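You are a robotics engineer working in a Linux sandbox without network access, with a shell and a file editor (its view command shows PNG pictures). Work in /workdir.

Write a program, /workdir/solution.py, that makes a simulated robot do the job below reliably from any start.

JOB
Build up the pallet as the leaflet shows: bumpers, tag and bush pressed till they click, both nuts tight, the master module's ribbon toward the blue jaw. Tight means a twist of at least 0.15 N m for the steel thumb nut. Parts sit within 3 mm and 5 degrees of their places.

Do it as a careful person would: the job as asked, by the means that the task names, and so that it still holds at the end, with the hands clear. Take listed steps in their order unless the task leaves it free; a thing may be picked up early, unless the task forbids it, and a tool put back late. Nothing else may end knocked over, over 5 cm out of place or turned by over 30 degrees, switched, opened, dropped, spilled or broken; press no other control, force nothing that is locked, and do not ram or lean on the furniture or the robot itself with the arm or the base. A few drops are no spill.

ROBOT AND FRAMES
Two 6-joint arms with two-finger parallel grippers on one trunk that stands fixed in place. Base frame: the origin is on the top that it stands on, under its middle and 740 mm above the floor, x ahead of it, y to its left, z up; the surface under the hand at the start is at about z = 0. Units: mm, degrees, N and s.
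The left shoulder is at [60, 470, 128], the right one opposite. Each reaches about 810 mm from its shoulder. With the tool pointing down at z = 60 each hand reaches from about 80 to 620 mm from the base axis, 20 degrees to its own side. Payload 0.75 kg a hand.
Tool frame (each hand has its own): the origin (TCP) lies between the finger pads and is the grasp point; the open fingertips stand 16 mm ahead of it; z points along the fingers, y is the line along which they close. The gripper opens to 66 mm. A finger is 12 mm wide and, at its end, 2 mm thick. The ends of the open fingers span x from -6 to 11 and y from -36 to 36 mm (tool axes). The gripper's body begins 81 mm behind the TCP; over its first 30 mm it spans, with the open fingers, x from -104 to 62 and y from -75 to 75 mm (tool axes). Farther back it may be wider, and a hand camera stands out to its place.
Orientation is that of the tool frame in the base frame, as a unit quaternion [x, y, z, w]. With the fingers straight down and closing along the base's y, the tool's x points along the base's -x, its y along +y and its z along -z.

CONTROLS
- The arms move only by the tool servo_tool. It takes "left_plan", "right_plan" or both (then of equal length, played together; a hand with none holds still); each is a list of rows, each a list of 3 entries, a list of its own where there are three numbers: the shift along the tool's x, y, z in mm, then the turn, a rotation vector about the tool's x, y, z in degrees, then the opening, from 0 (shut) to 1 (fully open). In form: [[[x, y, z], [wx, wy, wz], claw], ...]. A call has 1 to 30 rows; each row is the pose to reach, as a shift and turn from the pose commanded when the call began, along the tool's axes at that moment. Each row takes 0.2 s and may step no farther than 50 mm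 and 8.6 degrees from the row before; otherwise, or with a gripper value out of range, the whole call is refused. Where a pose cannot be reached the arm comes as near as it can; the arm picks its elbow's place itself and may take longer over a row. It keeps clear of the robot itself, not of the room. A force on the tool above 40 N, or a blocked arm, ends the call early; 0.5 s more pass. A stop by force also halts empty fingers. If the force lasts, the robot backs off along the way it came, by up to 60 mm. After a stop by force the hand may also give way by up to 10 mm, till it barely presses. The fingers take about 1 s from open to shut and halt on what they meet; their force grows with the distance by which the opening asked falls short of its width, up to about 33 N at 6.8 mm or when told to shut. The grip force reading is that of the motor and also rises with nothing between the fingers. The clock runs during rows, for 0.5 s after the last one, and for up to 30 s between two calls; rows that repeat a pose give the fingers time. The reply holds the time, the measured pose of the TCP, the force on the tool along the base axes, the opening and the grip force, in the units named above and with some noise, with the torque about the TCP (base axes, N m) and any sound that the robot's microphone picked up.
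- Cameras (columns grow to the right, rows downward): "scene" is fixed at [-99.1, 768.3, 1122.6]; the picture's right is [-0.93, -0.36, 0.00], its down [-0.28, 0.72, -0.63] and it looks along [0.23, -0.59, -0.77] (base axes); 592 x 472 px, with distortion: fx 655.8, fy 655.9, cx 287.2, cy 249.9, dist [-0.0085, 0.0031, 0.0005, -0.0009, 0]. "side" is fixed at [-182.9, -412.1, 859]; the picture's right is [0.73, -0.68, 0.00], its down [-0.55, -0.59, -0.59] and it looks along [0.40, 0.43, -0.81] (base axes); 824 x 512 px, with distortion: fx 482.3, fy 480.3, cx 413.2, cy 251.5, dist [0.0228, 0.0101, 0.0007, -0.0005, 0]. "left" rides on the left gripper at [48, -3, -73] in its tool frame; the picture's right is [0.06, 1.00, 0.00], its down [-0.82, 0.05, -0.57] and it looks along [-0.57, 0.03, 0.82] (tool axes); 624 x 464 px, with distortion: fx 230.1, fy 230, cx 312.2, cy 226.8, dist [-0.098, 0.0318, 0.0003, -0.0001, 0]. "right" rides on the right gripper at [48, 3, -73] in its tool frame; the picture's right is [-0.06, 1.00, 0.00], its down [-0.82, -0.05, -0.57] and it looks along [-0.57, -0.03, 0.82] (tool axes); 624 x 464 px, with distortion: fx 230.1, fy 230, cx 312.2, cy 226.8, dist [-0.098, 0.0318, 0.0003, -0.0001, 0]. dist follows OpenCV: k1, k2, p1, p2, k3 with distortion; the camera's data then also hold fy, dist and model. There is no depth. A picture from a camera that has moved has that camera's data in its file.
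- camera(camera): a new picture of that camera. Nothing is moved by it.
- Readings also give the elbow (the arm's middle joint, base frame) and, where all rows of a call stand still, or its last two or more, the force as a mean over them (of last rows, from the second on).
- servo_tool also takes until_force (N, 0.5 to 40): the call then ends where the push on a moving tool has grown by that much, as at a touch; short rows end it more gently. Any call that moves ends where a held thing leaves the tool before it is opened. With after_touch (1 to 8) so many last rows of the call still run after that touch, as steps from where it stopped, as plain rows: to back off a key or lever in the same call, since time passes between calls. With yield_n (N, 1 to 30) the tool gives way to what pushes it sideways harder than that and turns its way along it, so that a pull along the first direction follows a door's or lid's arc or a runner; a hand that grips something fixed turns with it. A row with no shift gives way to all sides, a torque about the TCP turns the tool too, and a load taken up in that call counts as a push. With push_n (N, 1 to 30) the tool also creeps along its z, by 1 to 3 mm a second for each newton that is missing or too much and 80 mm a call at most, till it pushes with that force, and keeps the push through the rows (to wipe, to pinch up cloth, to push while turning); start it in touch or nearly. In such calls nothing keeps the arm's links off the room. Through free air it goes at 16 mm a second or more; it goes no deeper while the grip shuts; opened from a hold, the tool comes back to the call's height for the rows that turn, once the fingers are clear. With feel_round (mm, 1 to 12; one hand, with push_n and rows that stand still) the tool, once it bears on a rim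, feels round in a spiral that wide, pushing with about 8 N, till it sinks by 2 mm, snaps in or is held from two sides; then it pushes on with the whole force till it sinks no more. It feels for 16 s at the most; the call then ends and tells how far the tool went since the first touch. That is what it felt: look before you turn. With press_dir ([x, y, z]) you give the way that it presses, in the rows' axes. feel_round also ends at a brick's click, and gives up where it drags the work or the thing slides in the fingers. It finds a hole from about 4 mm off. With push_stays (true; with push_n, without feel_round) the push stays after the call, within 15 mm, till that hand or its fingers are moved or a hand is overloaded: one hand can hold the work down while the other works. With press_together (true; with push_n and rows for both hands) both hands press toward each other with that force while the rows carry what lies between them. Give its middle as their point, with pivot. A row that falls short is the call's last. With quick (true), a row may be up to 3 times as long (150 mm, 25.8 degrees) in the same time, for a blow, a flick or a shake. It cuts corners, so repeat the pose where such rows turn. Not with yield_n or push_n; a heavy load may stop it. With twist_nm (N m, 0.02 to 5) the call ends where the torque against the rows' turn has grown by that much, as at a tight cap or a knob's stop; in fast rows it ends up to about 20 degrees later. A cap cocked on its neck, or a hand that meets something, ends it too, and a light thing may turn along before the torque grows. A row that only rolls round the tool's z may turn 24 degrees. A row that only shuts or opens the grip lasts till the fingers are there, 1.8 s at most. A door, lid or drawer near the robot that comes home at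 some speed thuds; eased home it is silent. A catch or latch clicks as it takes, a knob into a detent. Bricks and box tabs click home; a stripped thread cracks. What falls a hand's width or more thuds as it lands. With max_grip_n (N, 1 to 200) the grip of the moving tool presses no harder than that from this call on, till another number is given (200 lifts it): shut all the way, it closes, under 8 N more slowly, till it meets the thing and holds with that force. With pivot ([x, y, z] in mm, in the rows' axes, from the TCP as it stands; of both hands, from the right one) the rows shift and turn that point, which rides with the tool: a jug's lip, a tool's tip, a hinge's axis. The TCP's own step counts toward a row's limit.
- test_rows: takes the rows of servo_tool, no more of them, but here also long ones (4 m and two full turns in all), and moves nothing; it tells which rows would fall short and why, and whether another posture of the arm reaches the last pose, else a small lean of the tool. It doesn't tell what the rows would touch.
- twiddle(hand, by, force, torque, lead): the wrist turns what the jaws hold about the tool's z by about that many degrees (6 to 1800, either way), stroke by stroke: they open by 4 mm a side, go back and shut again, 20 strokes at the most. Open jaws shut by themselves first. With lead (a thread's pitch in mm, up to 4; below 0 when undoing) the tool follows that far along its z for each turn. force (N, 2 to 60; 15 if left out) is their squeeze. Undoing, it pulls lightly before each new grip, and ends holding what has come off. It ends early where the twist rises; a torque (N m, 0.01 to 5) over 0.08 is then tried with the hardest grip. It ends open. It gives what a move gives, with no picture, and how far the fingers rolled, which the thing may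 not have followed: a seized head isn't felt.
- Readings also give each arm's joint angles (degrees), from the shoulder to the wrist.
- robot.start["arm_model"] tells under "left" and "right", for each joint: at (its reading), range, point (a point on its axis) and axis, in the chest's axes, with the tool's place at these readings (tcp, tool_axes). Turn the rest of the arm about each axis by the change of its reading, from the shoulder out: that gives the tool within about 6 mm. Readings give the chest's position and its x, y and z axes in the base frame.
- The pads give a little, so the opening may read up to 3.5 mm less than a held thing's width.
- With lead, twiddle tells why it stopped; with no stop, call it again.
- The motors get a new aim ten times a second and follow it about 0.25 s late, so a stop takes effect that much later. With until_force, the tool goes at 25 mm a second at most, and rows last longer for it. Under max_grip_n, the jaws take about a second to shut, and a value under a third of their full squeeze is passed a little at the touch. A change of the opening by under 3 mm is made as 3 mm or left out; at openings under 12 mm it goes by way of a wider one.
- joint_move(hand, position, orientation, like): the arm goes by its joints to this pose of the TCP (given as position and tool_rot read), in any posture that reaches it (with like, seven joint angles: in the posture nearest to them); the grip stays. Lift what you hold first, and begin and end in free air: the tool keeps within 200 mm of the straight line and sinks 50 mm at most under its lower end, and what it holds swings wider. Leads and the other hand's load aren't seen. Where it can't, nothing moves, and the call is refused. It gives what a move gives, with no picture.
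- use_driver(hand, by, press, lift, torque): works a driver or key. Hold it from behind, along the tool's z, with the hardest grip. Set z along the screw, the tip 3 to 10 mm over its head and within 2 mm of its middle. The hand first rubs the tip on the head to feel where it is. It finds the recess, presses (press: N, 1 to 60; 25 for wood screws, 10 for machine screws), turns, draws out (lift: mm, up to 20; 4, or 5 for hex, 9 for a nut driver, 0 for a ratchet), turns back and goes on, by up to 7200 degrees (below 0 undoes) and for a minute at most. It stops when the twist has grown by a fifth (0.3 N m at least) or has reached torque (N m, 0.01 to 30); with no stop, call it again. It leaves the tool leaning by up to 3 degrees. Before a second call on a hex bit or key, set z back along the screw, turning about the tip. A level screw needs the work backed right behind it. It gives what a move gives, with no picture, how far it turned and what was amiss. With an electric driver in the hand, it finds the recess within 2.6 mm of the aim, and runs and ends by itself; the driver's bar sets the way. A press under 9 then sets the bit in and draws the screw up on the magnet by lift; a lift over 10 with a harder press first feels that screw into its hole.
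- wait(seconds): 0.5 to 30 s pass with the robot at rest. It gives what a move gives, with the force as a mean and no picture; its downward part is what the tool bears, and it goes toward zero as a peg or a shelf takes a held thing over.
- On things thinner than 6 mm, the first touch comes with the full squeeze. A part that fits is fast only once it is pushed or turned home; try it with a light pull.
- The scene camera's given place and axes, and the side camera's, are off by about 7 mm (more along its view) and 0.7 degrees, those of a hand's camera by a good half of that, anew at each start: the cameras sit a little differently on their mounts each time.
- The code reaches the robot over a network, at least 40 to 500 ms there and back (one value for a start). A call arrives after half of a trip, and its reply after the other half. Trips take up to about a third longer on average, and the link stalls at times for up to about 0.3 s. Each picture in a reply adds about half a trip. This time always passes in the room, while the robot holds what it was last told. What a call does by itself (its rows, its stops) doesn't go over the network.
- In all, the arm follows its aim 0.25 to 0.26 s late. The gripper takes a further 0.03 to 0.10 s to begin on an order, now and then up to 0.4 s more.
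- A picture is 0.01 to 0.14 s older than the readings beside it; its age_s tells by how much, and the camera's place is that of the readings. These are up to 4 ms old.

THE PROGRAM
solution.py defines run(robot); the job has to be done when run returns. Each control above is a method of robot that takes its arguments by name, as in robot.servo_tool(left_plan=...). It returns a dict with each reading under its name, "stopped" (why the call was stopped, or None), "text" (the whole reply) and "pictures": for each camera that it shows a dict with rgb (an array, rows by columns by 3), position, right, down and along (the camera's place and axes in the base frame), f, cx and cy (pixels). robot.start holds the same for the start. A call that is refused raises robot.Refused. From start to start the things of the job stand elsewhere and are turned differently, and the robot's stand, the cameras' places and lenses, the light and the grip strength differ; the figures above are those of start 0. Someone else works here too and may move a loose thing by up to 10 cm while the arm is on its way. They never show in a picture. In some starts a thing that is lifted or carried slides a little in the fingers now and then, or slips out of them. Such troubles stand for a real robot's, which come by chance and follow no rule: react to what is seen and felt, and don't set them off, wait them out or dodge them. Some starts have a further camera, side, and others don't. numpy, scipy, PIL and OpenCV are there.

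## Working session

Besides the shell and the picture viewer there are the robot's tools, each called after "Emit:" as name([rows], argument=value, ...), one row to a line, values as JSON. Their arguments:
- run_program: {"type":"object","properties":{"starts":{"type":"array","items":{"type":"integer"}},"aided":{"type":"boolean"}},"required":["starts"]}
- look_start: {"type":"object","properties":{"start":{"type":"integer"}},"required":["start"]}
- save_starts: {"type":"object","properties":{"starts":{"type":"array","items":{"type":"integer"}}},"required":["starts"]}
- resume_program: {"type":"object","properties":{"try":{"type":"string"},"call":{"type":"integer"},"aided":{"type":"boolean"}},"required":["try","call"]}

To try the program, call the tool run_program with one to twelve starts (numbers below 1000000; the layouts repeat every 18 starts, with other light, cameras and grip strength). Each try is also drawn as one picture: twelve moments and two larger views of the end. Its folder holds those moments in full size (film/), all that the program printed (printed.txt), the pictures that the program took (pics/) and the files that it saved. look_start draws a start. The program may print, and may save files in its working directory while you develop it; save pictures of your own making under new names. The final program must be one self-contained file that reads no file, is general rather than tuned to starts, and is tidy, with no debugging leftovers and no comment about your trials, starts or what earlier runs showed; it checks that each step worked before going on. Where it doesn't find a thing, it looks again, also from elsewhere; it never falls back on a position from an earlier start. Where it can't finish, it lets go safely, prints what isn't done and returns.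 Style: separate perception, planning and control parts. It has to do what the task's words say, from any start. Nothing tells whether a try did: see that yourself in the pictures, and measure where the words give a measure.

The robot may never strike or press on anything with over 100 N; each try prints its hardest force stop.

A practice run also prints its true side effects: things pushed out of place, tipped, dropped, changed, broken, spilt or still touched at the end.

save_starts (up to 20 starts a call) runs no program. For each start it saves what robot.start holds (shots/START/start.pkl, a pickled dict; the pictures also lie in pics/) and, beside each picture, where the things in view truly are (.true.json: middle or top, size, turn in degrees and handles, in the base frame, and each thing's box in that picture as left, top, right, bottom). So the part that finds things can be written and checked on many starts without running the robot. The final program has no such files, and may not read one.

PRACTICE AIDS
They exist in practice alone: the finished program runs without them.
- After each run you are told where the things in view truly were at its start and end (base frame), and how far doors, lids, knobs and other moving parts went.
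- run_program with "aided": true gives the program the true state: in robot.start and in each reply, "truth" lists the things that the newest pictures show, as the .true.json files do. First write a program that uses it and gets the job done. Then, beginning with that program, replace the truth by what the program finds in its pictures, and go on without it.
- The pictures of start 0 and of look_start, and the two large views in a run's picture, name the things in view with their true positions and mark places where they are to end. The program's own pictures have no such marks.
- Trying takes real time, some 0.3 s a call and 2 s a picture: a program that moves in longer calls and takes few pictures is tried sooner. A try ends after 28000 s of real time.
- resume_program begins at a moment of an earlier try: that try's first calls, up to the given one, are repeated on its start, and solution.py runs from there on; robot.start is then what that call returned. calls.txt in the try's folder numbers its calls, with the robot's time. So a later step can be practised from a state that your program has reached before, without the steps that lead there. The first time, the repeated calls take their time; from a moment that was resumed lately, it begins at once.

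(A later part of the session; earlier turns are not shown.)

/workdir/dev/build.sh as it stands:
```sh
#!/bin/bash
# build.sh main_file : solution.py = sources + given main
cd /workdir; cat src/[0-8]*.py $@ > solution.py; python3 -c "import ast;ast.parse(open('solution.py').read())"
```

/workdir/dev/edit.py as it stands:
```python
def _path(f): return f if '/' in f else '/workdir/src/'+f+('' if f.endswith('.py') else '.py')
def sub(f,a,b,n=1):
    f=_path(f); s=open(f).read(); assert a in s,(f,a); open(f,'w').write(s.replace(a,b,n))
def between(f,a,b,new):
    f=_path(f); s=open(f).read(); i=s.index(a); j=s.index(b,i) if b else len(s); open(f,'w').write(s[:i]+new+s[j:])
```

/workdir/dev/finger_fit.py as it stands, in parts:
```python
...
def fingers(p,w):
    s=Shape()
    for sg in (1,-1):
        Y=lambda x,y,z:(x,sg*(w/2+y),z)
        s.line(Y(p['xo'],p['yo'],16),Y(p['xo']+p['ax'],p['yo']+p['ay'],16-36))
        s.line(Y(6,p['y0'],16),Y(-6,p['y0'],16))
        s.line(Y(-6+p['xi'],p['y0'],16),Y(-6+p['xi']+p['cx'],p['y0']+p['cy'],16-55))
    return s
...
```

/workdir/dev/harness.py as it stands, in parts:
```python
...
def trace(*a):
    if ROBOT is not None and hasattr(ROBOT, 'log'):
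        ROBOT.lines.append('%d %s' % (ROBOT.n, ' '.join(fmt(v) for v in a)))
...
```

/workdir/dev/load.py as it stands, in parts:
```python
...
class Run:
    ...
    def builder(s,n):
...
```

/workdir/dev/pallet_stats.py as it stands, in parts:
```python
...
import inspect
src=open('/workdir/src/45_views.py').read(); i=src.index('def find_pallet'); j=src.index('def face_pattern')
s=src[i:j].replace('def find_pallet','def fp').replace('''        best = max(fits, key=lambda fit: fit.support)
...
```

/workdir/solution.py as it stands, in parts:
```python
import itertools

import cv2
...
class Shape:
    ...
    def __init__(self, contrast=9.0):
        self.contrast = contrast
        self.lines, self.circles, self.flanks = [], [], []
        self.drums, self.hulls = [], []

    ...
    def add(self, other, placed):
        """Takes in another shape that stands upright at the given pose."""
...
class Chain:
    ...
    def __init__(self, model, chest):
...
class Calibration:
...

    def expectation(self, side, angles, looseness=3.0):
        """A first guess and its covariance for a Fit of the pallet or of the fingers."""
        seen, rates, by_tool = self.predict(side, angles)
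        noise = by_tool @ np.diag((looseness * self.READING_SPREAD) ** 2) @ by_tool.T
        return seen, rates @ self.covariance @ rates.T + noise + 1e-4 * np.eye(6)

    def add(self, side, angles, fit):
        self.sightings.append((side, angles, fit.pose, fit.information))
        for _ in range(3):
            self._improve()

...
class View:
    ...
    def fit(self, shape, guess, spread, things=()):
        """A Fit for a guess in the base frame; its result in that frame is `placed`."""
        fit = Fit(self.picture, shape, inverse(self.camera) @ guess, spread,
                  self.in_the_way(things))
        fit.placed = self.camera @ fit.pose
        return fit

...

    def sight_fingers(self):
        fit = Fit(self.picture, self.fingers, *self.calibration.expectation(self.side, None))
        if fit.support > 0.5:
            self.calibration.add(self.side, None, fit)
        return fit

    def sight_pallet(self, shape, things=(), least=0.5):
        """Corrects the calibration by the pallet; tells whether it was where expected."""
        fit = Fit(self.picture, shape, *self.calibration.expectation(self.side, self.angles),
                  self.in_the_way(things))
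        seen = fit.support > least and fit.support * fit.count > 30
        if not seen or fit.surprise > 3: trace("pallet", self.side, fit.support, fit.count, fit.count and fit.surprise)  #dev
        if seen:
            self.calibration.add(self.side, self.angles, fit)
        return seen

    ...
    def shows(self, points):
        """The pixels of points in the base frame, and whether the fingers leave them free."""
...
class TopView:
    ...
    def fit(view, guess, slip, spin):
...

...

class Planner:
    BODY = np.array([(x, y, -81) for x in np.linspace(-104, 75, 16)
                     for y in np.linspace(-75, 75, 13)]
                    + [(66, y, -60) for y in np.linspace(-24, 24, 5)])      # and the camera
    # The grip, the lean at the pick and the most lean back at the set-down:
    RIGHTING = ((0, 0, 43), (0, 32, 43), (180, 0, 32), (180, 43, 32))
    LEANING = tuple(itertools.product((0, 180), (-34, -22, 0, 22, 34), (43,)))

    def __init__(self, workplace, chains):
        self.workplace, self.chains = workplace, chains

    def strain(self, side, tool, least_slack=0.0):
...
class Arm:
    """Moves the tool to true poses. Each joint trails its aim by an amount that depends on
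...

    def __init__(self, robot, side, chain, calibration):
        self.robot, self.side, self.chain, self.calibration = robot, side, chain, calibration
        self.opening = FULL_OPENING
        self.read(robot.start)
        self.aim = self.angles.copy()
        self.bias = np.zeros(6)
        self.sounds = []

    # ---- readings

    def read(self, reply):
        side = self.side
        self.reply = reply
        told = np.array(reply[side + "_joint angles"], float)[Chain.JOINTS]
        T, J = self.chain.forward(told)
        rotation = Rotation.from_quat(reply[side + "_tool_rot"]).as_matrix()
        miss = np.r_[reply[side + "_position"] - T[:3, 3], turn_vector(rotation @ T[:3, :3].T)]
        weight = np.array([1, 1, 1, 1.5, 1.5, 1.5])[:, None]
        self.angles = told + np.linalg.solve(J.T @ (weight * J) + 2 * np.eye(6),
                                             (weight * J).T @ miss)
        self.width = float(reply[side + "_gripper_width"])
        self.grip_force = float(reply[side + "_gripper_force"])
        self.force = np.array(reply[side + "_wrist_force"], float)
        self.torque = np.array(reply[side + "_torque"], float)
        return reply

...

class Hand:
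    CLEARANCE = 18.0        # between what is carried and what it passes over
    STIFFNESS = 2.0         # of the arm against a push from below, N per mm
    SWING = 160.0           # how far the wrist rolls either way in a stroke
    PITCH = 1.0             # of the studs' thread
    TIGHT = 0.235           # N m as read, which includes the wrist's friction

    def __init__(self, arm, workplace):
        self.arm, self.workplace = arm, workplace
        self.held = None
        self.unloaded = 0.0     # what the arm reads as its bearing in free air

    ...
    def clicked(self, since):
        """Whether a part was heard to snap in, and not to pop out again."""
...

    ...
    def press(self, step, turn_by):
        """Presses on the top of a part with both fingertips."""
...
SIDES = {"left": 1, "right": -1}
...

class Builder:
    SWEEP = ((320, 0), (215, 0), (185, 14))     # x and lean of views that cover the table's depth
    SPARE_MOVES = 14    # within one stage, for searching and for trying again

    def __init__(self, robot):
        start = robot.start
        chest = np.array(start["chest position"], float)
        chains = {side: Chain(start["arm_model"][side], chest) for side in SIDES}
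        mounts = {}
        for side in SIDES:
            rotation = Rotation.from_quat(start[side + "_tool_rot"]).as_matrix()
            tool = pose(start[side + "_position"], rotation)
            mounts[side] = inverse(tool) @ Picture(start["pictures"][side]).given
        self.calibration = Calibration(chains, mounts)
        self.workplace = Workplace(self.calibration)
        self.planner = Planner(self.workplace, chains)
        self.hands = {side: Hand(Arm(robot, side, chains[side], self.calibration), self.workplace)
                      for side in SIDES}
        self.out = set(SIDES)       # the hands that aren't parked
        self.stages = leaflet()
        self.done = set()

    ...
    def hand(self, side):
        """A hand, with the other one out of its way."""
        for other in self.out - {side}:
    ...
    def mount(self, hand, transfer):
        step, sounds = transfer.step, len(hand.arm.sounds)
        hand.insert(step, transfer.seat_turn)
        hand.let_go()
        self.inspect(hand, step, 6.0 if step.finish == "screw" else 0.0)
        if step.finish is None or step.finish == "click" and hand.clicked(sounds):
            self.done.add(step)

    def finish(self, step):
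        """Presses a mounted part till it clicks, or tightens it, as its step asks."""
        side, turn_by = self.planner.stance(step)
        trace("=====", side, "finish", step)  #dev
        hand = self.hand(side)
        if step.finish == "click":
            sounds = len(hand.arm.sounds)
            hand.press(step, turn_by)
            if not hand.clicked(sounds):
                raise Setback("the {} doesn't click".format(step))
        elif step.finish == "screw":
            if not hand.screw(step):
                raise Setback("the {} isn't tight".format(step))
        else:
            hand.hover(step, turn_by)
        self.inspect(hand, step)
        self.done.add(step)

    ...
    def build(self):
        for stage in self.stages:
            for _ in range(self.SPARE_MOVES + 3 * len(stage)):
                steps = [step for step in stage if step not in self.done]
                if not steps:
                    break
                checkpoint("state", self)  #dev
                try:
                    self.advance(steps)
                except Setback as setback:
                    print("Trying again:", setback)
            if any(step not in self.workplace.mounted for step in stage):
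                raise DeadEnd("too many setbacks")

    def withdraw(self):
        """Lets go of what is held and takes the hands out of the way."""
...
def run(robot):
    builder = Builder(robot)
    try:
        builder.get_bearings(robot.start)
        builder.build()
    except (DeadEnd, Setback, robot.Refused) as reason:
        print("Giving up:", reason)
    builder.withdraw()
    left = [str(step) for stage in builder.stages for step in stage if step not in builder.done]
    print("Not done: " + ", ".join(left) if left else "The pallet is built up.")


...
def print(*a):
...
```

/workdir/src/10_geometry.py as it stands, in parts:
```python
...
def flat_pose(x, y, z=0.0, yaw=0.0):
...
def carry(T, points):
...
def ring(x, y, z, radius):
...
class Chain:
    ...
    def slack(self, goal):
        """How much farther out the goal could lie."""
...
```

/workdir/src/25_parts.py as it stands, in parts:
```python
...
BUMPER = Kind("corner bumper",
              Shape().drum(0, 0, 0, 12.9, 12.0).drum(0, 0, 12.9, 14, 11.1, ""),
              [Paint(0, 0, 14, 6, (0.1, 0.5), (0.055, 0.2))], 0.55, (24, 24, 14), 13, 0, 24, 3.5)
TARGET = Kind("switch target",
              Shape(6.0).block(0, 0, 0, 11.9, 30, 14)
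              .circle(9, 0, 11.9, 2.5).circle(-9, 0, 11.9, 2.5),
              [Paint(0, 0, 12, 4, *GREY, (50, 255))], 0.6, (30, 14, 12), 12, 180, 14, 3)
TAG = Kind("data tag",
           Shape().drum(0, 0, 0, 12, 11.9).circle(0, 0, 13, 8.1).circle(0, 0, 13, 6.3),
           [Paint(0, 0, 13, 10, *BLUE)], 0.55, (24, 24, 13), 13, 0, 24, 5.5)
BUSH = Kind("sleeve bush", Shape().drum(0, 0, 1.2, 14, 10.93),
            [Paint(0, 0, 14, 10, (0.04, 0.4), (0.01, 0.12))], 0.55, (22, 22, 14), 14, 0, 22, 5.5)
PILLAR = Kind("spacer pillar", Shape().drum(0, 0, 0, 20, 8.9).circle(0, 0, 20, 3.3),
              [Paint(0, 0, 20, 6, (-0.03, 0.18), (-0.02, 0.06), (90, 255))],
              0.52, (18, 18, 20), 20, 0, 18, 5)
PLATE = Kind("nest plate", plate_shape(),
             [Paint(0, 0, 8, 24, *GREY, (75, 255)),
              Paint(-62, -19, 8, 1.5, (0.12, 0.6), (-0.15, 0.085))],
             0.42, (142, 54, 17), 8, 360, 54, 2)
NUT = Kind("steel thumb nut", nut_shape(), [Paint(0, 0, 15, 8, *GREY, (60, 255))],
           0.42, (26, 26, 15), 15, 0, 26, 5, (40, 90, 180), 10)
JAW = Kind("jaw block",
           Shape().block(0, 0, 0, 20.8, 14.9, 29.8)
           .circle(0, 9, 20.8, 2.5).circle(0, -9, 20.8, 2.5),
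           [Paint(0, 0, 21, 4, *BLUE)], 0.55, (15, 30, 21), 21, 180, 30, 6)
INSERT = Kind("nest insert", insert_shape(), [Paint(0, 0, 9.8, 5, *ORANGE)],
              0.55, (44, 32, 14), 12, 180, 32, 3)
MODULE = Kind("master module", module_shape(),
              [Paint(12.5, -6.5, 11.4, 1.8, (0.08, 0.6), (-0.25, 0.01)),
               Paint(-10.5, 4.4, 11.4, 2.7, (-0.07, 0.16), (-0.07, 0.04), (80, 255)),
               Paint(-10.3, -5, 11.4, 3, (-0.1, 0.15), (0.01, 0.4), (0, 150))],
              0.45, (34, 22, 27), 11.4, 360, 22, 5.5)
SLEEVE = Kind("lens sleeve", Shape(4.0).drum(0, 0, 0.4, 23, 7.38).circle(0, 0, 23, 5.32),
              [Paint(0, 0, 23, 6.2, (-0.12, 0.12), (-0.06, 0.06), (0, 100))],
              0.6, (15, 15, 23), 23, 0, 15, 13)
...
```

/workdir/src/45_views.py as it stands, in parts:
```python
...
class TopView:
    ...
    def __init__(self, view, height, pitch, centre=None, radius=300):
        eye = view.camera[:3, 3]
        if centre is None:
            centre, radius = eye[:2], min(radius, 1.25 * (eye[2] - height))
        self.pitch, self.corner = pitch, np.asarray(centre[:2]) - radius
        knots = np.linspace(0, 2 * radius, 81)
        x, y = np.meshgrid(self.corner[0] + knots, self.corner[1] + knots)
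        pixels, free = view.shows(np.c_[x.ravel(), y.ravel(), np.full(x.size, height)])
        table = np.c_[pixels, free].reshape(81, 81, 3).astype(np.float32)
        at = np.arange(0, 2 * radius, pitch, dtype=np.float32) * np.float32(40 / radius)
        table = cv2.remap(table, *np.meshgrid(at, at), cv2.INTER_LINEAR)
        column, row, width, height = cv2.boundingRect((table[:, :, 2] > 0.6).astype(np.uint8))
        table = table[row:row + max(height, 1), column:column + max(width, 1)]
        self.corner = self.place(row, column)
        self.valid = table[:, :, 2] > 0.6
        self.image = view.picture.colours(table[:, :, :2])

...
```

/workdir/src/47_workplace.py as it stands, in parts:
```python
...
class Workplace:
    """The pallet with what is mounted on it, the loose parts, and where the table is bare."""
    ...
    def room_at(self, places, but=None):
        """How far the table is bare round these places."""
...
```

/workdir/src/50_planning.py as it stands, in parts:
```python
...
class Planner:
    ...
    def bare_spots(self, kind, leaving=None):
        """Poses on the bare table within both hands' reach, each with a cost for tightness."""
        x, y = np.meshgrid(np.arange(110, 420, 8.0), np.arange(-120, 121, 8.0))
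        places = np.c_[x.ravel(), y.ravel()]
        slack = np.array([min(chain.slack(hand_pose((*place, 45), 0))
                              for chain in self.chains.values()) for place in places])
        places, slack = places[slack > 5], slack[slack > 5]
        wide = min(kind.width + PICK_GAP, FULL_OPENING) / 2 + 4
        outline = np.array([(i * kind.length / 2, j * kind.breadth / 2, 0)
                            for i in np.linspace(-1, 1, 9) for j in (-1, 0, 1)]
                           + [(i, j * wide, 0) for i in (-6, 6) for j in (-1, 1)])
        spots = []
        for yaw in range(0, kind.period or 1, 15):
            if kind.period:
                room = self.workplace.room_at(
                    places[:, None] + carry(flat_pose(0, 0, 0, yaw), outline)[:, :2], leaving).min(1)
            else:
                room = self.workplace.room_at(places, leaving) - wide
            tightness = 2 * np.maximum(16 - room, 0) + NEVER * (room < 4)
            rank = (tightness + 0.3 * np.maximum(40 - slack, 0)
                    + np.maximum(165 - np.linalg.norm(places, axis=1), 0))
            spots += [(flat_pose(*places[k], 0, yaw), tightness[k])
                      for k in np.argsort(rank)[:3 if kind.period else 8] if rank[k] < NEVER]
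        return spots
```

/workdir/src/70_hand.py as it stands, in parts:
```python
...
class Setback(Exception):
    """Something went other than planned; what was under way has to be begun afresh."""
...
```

```bash
cd /workdir && cp -r src /tmp/src_before_tidy && cat > /tmp/e.py <<'E'
exec(open('/workdir/dev/edit.py').read())
# one log of sounds
sub('60_arm','''    def __init__(self, robot, side, chain, calibration):
        self.robot, self.side, self.chain, self.calibration = robot, side, chain, calibration
''','''    def __init__(self, robot, side, chain, calibration, sounds):
        self.robot, self.side, self.chain, self.calibration = robot, side, chain, calibration
        self.sounds = sounds        # all that the robot has heard
''')
sub('60_arm','''        self.bias = np.zeros(6)
        self.sounds = []
''','''        self.bias = np.zeros(6)
''')
sub('60_arm','''        self.grip_force = float(reply[side + "_gripper_force"])
''','')
sub('80_builder','''        self.hands = {side: Hand(Arm(robot, side, chains[side], self.calibration), self.workplace)
                      for side in SIDES}
''','''        self.sounds = []
        self.earlier_sounds = 0     # how many were heard before the last part was mounted
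        self.hands = {side: Hand(Arm(robot, side, chains[side], self.calibration, self.sounds),
                                 self.workplace) for side in SIDES}
        self.troubles = (Setback, robot.Refused)
''')
sub('80_builder','''        step, sounds = transfer.step, len(hand.arm.sounds)
''','''        step, self.earlier_sounds = transfer.step, len(self.sounds)
''')
sub('80_builder','step.finish == "click" and hand.clicked(sounds):','step.finish == "click" and hand.clicked(self.earlier_sounds):')
sub('80_builder','''        if step.finish == "click":
            sounds = len(hand.arm.sounds)
            hand.press(step, turn_by)
            if not hand.clicked(sounds):
''','''        if step.finish == "click" and not hand.clicked(self.earlier_sounds):
            hand.press(step, turn_by)
            if not hand.clicked(self.earlier_sounds):
''')
sub('80_builder','''                except Setback as setback:
                    print("Trying again:", setback)
            if any(step not in self.workplace.mounted for step in stage):
''','''                except self.troubles as trouble:
                    print("Trying again:", trouble)
            if not self.done.issuperset(stage):
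''')
sub('80_builder','''            except Setback as setback:
                print("While withdrawing:", setback)
''','''            except self.troubles as trouble:
                print("While withdrawing:", trouble)
''')
sub('80_builder','''        print("Giving up:", reason)
    builder.withdraw()
''','''        print("Giving up:", reason)
    finally:
        builder.withdraw()
''')
sub('80_builder','''class Builder:
''','''class Builder:
    """Finds its bearings, then does the leaflet's stages one after the other."""

''')
sub('50_planning','''class Planner:
''','''class Planner:
    """Weighs the ways of moving a part by how well the arms reach and the fingers fit."""

''')
sub('70_hand','''class Hand:
''','''class Hand:
    """Takes, carries, mounts and finishes parts, guided by its camera and by what it feels."""

''')
sub('45_views','''            self.calibration.add(self.side, None, fit)
        return fit
''','''            self.calibration.add(self.side, None, fit)
''')
sub('45_views','''    def sight_fingers(self):
''','''    def sight_fingers(self):
        """Corrects the camera's mount by the fingers."""
''')
sub('45_views','''    def sight_pallet(self, shape, things=(), least=0.5):''','''    def sight_pallet(self, shape, things=()):''')
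sub('45_views','seen = fit.support > least and','seen = fit.support > 0.5 and')
sub('40_calibration','''    def expectation(self, side, angles, looseness=3.0):''','''    def expectation(self, side, angles):''')
sub('40_calibration','(looseness * self.READING_SPREAD)','(3 * self.READING_SPREAD)')
sub('10_geometry','''import itertools
''','''"""Builds up the pallet as its leaflet shows.

Perception fits models of the pallet and the parts to the edges in the hand cameras' pictures.
The pallet also serves to calibrate the arms, whose readings are off by some millimetres.
Planning chooses a hand and a grip for each part, and a stop on the table where one hand can't
take it all the way. Control carries the part there, feels it into its seat, and presses it till
it clicks or screws it tight. A step counts as done only when the part has then been seen in its
place; a part that has been moved or has slipped is searched for and taken again.
"""

import itertools
''')
E
python3 /tmp/e.py; cat > dev/final.sh <<'E'
#!/bin/bash
cd /workdir; cat src/[0-8]*.py | grep -v '#dev$' > solution.py; python3 -c "import ast;ast.parse(open('solution.py').read())"
E
chmod +x dev/final.sh; dev/final.sh; awk 'length>100{print FILENAME":"FNR": "$0}' solution.py; grep -n "trace\|checkpoint\|#dev\|note(" solution.py; python3 -m pyflakes solution.py 2>&1 | head; python3 - <<'E'
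import ast,collections
t=ast.parse(open('/workdir/solution.py').read())
loads=collections.Counter(); defs=[]
for n in ast.walk(t):
    if isinstance(n,ast.Name): 
        if isinstance(n.ctx,ast.Load): loads[n.id]+=1
    if isinstance(n,ast.Attribute):
        if isinstance(n.ctx,ast.Load): loads[n.attr]+=1
        else: defs.append(n.attr)
    if isinstance(n,(ast.FunctionDef,ast.ClassDef)): defs.append(n.name)
    if isinstance(n,ast.Name) and isinstance(n.ctx,ast.Store) and n.id.isupper(): defs.append(n.id)
print('unused',[d for d in set(defs) if not loads[d]])
for f in ast.walk(t):
    if isinstance(f,ast.FunctionDef):
        L={n.id for n in ast.walk(f) if isinstance(n,ast.Name) and isinstance(n.ctx,ast.Load)}
        S={n.id for n in ast.walk(f) if isinstance(n,ast.Name) and isinstance(n.ctx,ast.Store)}|{a.arg for a in f.args.args}
        u=S-L-{'_','self'}
        if u: print(f.name,u)
E
```

```text
solution.py:291:         return bool((np.abs(angles - self.limits.mean(1)) < np.ptp(self.limits, axis=1) / 2 - 8).all()
solution.py:392:         measures = np.stack([(red - blue) / total, (green - (red + blue) / 2) / total, total / 3], -1)
solution.py:914:         pixels, free = self.shows(carry(placed, np.vstack([ring(0, 0, end, 1), ring(0, 0, end, 5)])))
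solution.py:1669:                     places[:, None] + carry(flat_pose(0, 0, 0, yaw), outline)[:, :2], leaving).min(1)
python3.13: No module named pyflakes
unused ['__str__', '__init__', 'run']
add {'own'}
```

```bash
cd /workdir && cat > /tmp/e.py <<'E'
exec(open('/workdir/dev/edit.py').read())
sub('10_geometry','''        return bool((np.abs(angles - self.limits.mean(1)) < np.ptp(self.limits, axis=1) / 2 - 8).all()
                    and angles[2] < 150 and abs(angles[3]) < 70 and angles[4] > 30
                    and self.slack(goal) > 10)''','''        spare = np.minimum(angles - self.limits.min(1), self.limits.max(1) - angles).min()
        return bool(spare > 8 and angles[2] < 150 and abs(angles[3]) < 70 and angles[4] > 30
                    and self.slack(goal) > 10)''')
sub('25_parts','''        measures = np.stack([(red - blue) / total, (green - (red + blue) / 2) / total, total / 3], -1)
''','''        measures = np.stack([(red - blue) / total, (green - (red + blue) / 2) / total, total / 3],
                            axis=-1)
''')
sub('45_views','''        pixels, free = self.shows(carry(placed, np.vstack([ring(0, 0, end, 1), ring(0, 0, end, 5)])))
''','''        spots = np.vstack([ring(0, 0, end, 1), ring(0, 0, end, 5)])
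        pixels, free = self.shows(carry(placed, spots))
''')
sub('50_planning','''                room = self.workplace.room_at(
                    places[:, None] + carry(flat_pose(0, 0, 0, yaw), outline)[:, :2], leaving).min(1)
''','''                covered = places[:, None] + carry(flat_pose(0, 0, 0, yaw), outline)[:, :2]
                room = self.workplace.room_at(covered, leaving).min(1)
''')
sub('45_views','''        column, row, width, height = cv2.boundingRect((table[:, :, 2] > 0.6).astype(np.uint8))
        table = table[row:row + max(height, 1), column:column + max(width, 1)]
''','''        column, row, columns, rows = cv2.boundingRect((table[:, :, 2] > 0.6).astype(np.uint8))
        table = table[row:row + max(rows, 1), column:column + max(columns, 1)]
''')
E
python3 /tmp/e.py; cat > dev/exp_paths.py <<'E'

_seat, _look = Workplace.see_at_seat, Hand.look_at
_blind, _lost = set(), set()
def see_at_seat(s, view, step, height):
    if step.kind in (BUMPER, PILLAR, NUT, MODULE, SLEEVE, PLATE) and (step, height) not in _blind:
        _blind.add((step, height)); trace('FORCED blind'); return None
    return _seat(s, view, step, height)
def look_at(s, step):
    if not s.held and step.kind in (TARGET, TAG, BUSH, JAW, INSERT) and step not in _lost:
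        _lost.add(step); s.workplace.pallet_known = False; raise Setback('FORCED')
    return _look(s, step)
Workplace.see_at_seat, Hand.look_at = see_at_seat, look_at
E
dev/build.sh dev/harness.py dev/exp_paths.py
```

```text
(no output)
```

Emit:
run_program(starts=[81,82], aided=true)

```text
start 81: the program ran to its end; ended at 1194 s after 728 calls; force stops 0; side effects: none; picture: runs/042_start81/film.png
truly, at the start (base frame, mm): switch target middle [279.0, -217.0, 10.0], turned 2.0 degrees; spacer pillar middle [298.0, 333.0, 14.0], turned -110.0 degrees; spacer pillar middle [285.0, -382.0, 14.0], turned -88.0 degrees; nest plate middle [333.0, 246.0, 13.0], turned -110.0 degrees; nest insert middle [347.0, -229.0, 11.0], turned -88.0 degrees; jaw block middle [349.0, -299.0, 15.0], turned -88.0 degrees; master module middle [351.0, -366.0, 18.0], turned 92.0 degrees; lens sleeve middle [253.0, 211.0, 16.0], turned -110.0 degrees; corner bumper middle [236.0, 355.0, 11.0], turned -110.0 degrees; corner bumper middle [220.0, -384.0, 11.0], turned -88.0 degrees; corner bumper middle [217.0, 301.0, 11.0], turned -110.0 degrees; corner bumper middle [218.0, -326.0, 11.0], turned -88.0 degrees; steel thumb nut middle [277.0, 277.0, 12.0], turned -110.0 degrees; steel thumb nut middle [283.0, -322.0, 12.0], turned -88.0 degrees; data tag middle [195.0, 243.0, 11.0], turned -110.0 degrees; sleeve bush middle [216.0, -264.0, 11.0], turned -88.0 degrees
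truly, at the end (base frame, mm): switch target middle [215.0, -28.0, 20.0], turned 89.0 degrees; spacer pillar middle [275.0, 56.0, 24.0], turned -108.0 degrees; spacer pillar middle [273.0, -60.0, 24.0], turned -87.0 degrees; nest plate middle [274.0, -2.0, 42.0], turned -91.0 degrees; nest insert middle [275.0, 11.0, 49.0], turned -91.0 degrees; jaw block middle [274.0, -21.0, 52.0], turned -91.0 degrees; master module middle [275.0, 11.0, 66.0], turned -91.0 degrees; lens sleeve middle [332.0, -3.0, 29.0], turned -110.0 degrees; corner bumper middle [341.0, 63.0, 21.0], turned -111.0 degrees; corner bumper middle [339.0, -69.0, 21.0], turned -136.0 degrees; corner bumper middle [209.0, 65.0, 21.0], turned -127.0 degrees; corner bumper middle [207.0, -67.0, 21.0], turned -58.0 degrees; steel thumb nut middle [275.0, 56.0, 49.0], turned -136.0 degrees; steel thumb nut middle [273.0, -60.0, 49.0], turned -110.0 degrees; data tag middle [216.0, 25.0, 21.0], turned -110.0 degrees; sleeve bush middle [332.0, -3.0, 21.0], turned -87.0 degrees
Trying again: FORCED
Trying again: FORCED
Trying again: the sleeve bush isn't where it was seen
Trying again: FORCED
Trying again: FORCED
Trying again: FORCED
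The pallet is built up.

start 82: the program ran to its end; ended at 1312 s after 784 calls; force stops 0; side effects: none; picture: runs/042_start82/film.png
truly, at the start (base frame, mm): switch target middle [271.0, -140.0, 10.0], turned -11.0 degrees; spacer pillar middle [278.0, 423.0, 14.0], turned -97.0 degrees; spacer pillar middle [238.0, -302.0, 14.0], turned -101.0 degrees; nest plate middle [332.0, 346.0, 13.0], turned -97.0 degrees; nest insert middle [333.0, -168.0, 11.0], turned -101.0 degrees; jaw block middle [320.0, -237.0, 15.0], turned -101.0 degrees; master module middle [306.0, -302.0, 18.0], turned 79.0 degrees; lens sleeve middle [262.0, 294.0, 16.0], turned -97.0 degrees; corner bumper middle [214.0, 431.0, 11.0], turned -97.0 degrees; corner bumper middle [174.0, -289.0, 11.0], turned -101.0 degrees; corner bumper middle [207.0, 373.0, 11.0], turned -97.0 degrees; corner bumper middle [186.0, -232.0, 11.0], turned -101.0 degrees; steel thumb nut middle [271.0, 363.0, 12.0], turned -97.0 degrees; steel thumb nut middle [250.0, -243.0, 12.0], turned -101.0 degrees; data tag middle [199.0, 312.0, 11.0], turned -97.0 degrees; sleeve bush middle [198.0, -171.0, 11.0], turned -101.0 degrees
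truly, at the end (base frame, mm): switch target middle [164.0, 29.0, 20.0], turned -90.0 degrees; spacer pillar middle [221.0, -4.0, 24.0], turned -100.0 degrees; spacer pillar middle [222.0, 112.0, 24.0], turned -117.0 degrees; nest plate middle [222.0, 55.0, 42.0], turned -91.0 degrees; nest insert middle [222.0, 66.0, 49.0], turned -91.0 degrees; jaw block middle [222.0, 36.0, 52.0], turned -91.0 degrees; master module middle [222.0, 66.0, 66.0], turned -91.0 degrees; lens sleeve middle [280.0, 53.0, 29.0], turned -98.0 degrees; corner bumper middle [288.0, 119.0, 21.0], turned -53.0 degrees; corner bumper middle [155.0, -11.0, 21.0], turned -102.0 degrees; corner bumper middle [156.0, 121.0, 21.0], turned 37.0 degrees; corner bumper middle [287.0, -13.0, 21.0], turned -102.0 degrees; steel thumb nut middle [221.0, -4.0, 49.0], turned -125.0 degrees; steel thumb nut middle [222.0, 112.0, 49.0], turned -80.0 degrees; data tag middle [164.0, 81.0, 21.0], turned -113.0 degrees; sleeve bush middle [280.0, 53.0, 21.0], turned -104.0 degrees
Trying again: FORCED
Trying again: FORCED
Trying again: FORCED
Trying again: FORCED
Trying again: FORCED
The pallet is built up.
```

```bash
cd /workdir && dev/final.sh && awk 'length>100' solution.py; grep -nE "trace|checkpoint|#dev|truth|open\(|pickle|FORCED|trial" solution.py; wc solution.py; head -20 solution.py; tail -50 solution.py; md5sum solution.py
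```

```text
  2447  13558 115495 solution.py
"""Builds up the pallet as its leaflet shows.

Perception fits models of the pallet and the parts to the edges in the hand cameras' pictures.
The pallet also serves to calibrate the arms, whose readings are off by some millimetres.
Planning chooses a hand and a grip for each part, and a stop on the table where one hand can't
take it all the way. Control carries the part there, feels it into its seat, and presses it till
it clicks or screws it tight. A step counts as done only when the part has then been seen in its
place; a part that has been moved or has slipped is searched for and taken again.
"""

import itertools

import cv2
import numpy as np
from scipy.spatial import ConvexHull
from scipy.spatial.transform import Rotation

# ======================================================================================
# Geometry. A pose is a 4 x 4 matrix, a twist is (shift in mm, turn in degrees).
# ======================================================================================
            raise Setback("no hand gets at the {}".format(kind.name))
        hand = self.hand(transfer.side)
        hand.pick(transfer)
        if transfer.step:
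            self.mount(hand, transfer)
        else:
            hand.set_down(transfer.spot)

    def put_back(self):
        """Returns a part that is still held to where it was taken from."""
        for hand in self.hands.values():
            if hand.held:
                hand.set_down(hand.held.origin)

    def build(self):
        for stage in self.stages:
            for _ in range(self.SPARE_MOVES + 3 * len(stage)):
                steps = [step for step in stage if step not in self.done]
                if not steps:
                    break
                try:
                    self.advance(steps)
                except self.troubles as trouble:
                    print("Trying again:", trouble)
            if not self.done.issuperset(stage):
                raise DeadEnd("too many setbacks")

    def withdraw(self):
        """Lets go of what is held and takes the hands out of the way."""
        for _ in range(3):
            try:
                self.put_back()
                for side in list(self.out):
                    self.park(side)
                return
            except self.troubles as trouble:
                print("While withdrawing:", trouble)


def run(robot):
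    builder = Builder(robot)
    try:
        builder.get_bearings(robot.start)
        builder.build()
    except (DeadEnd, Setback, robot.Refused) as reason:
        print("Giving up:", reason)
    finally:
        builder.withdraw()
    left = [str(step) for stage in builder.stages for step in stage if step not in builder.done]
    print("Not done: " + ", ".join(left) if left else "The pallet is built up.")
9bd858b89eded153b64932855190ca0c  solution.py
```

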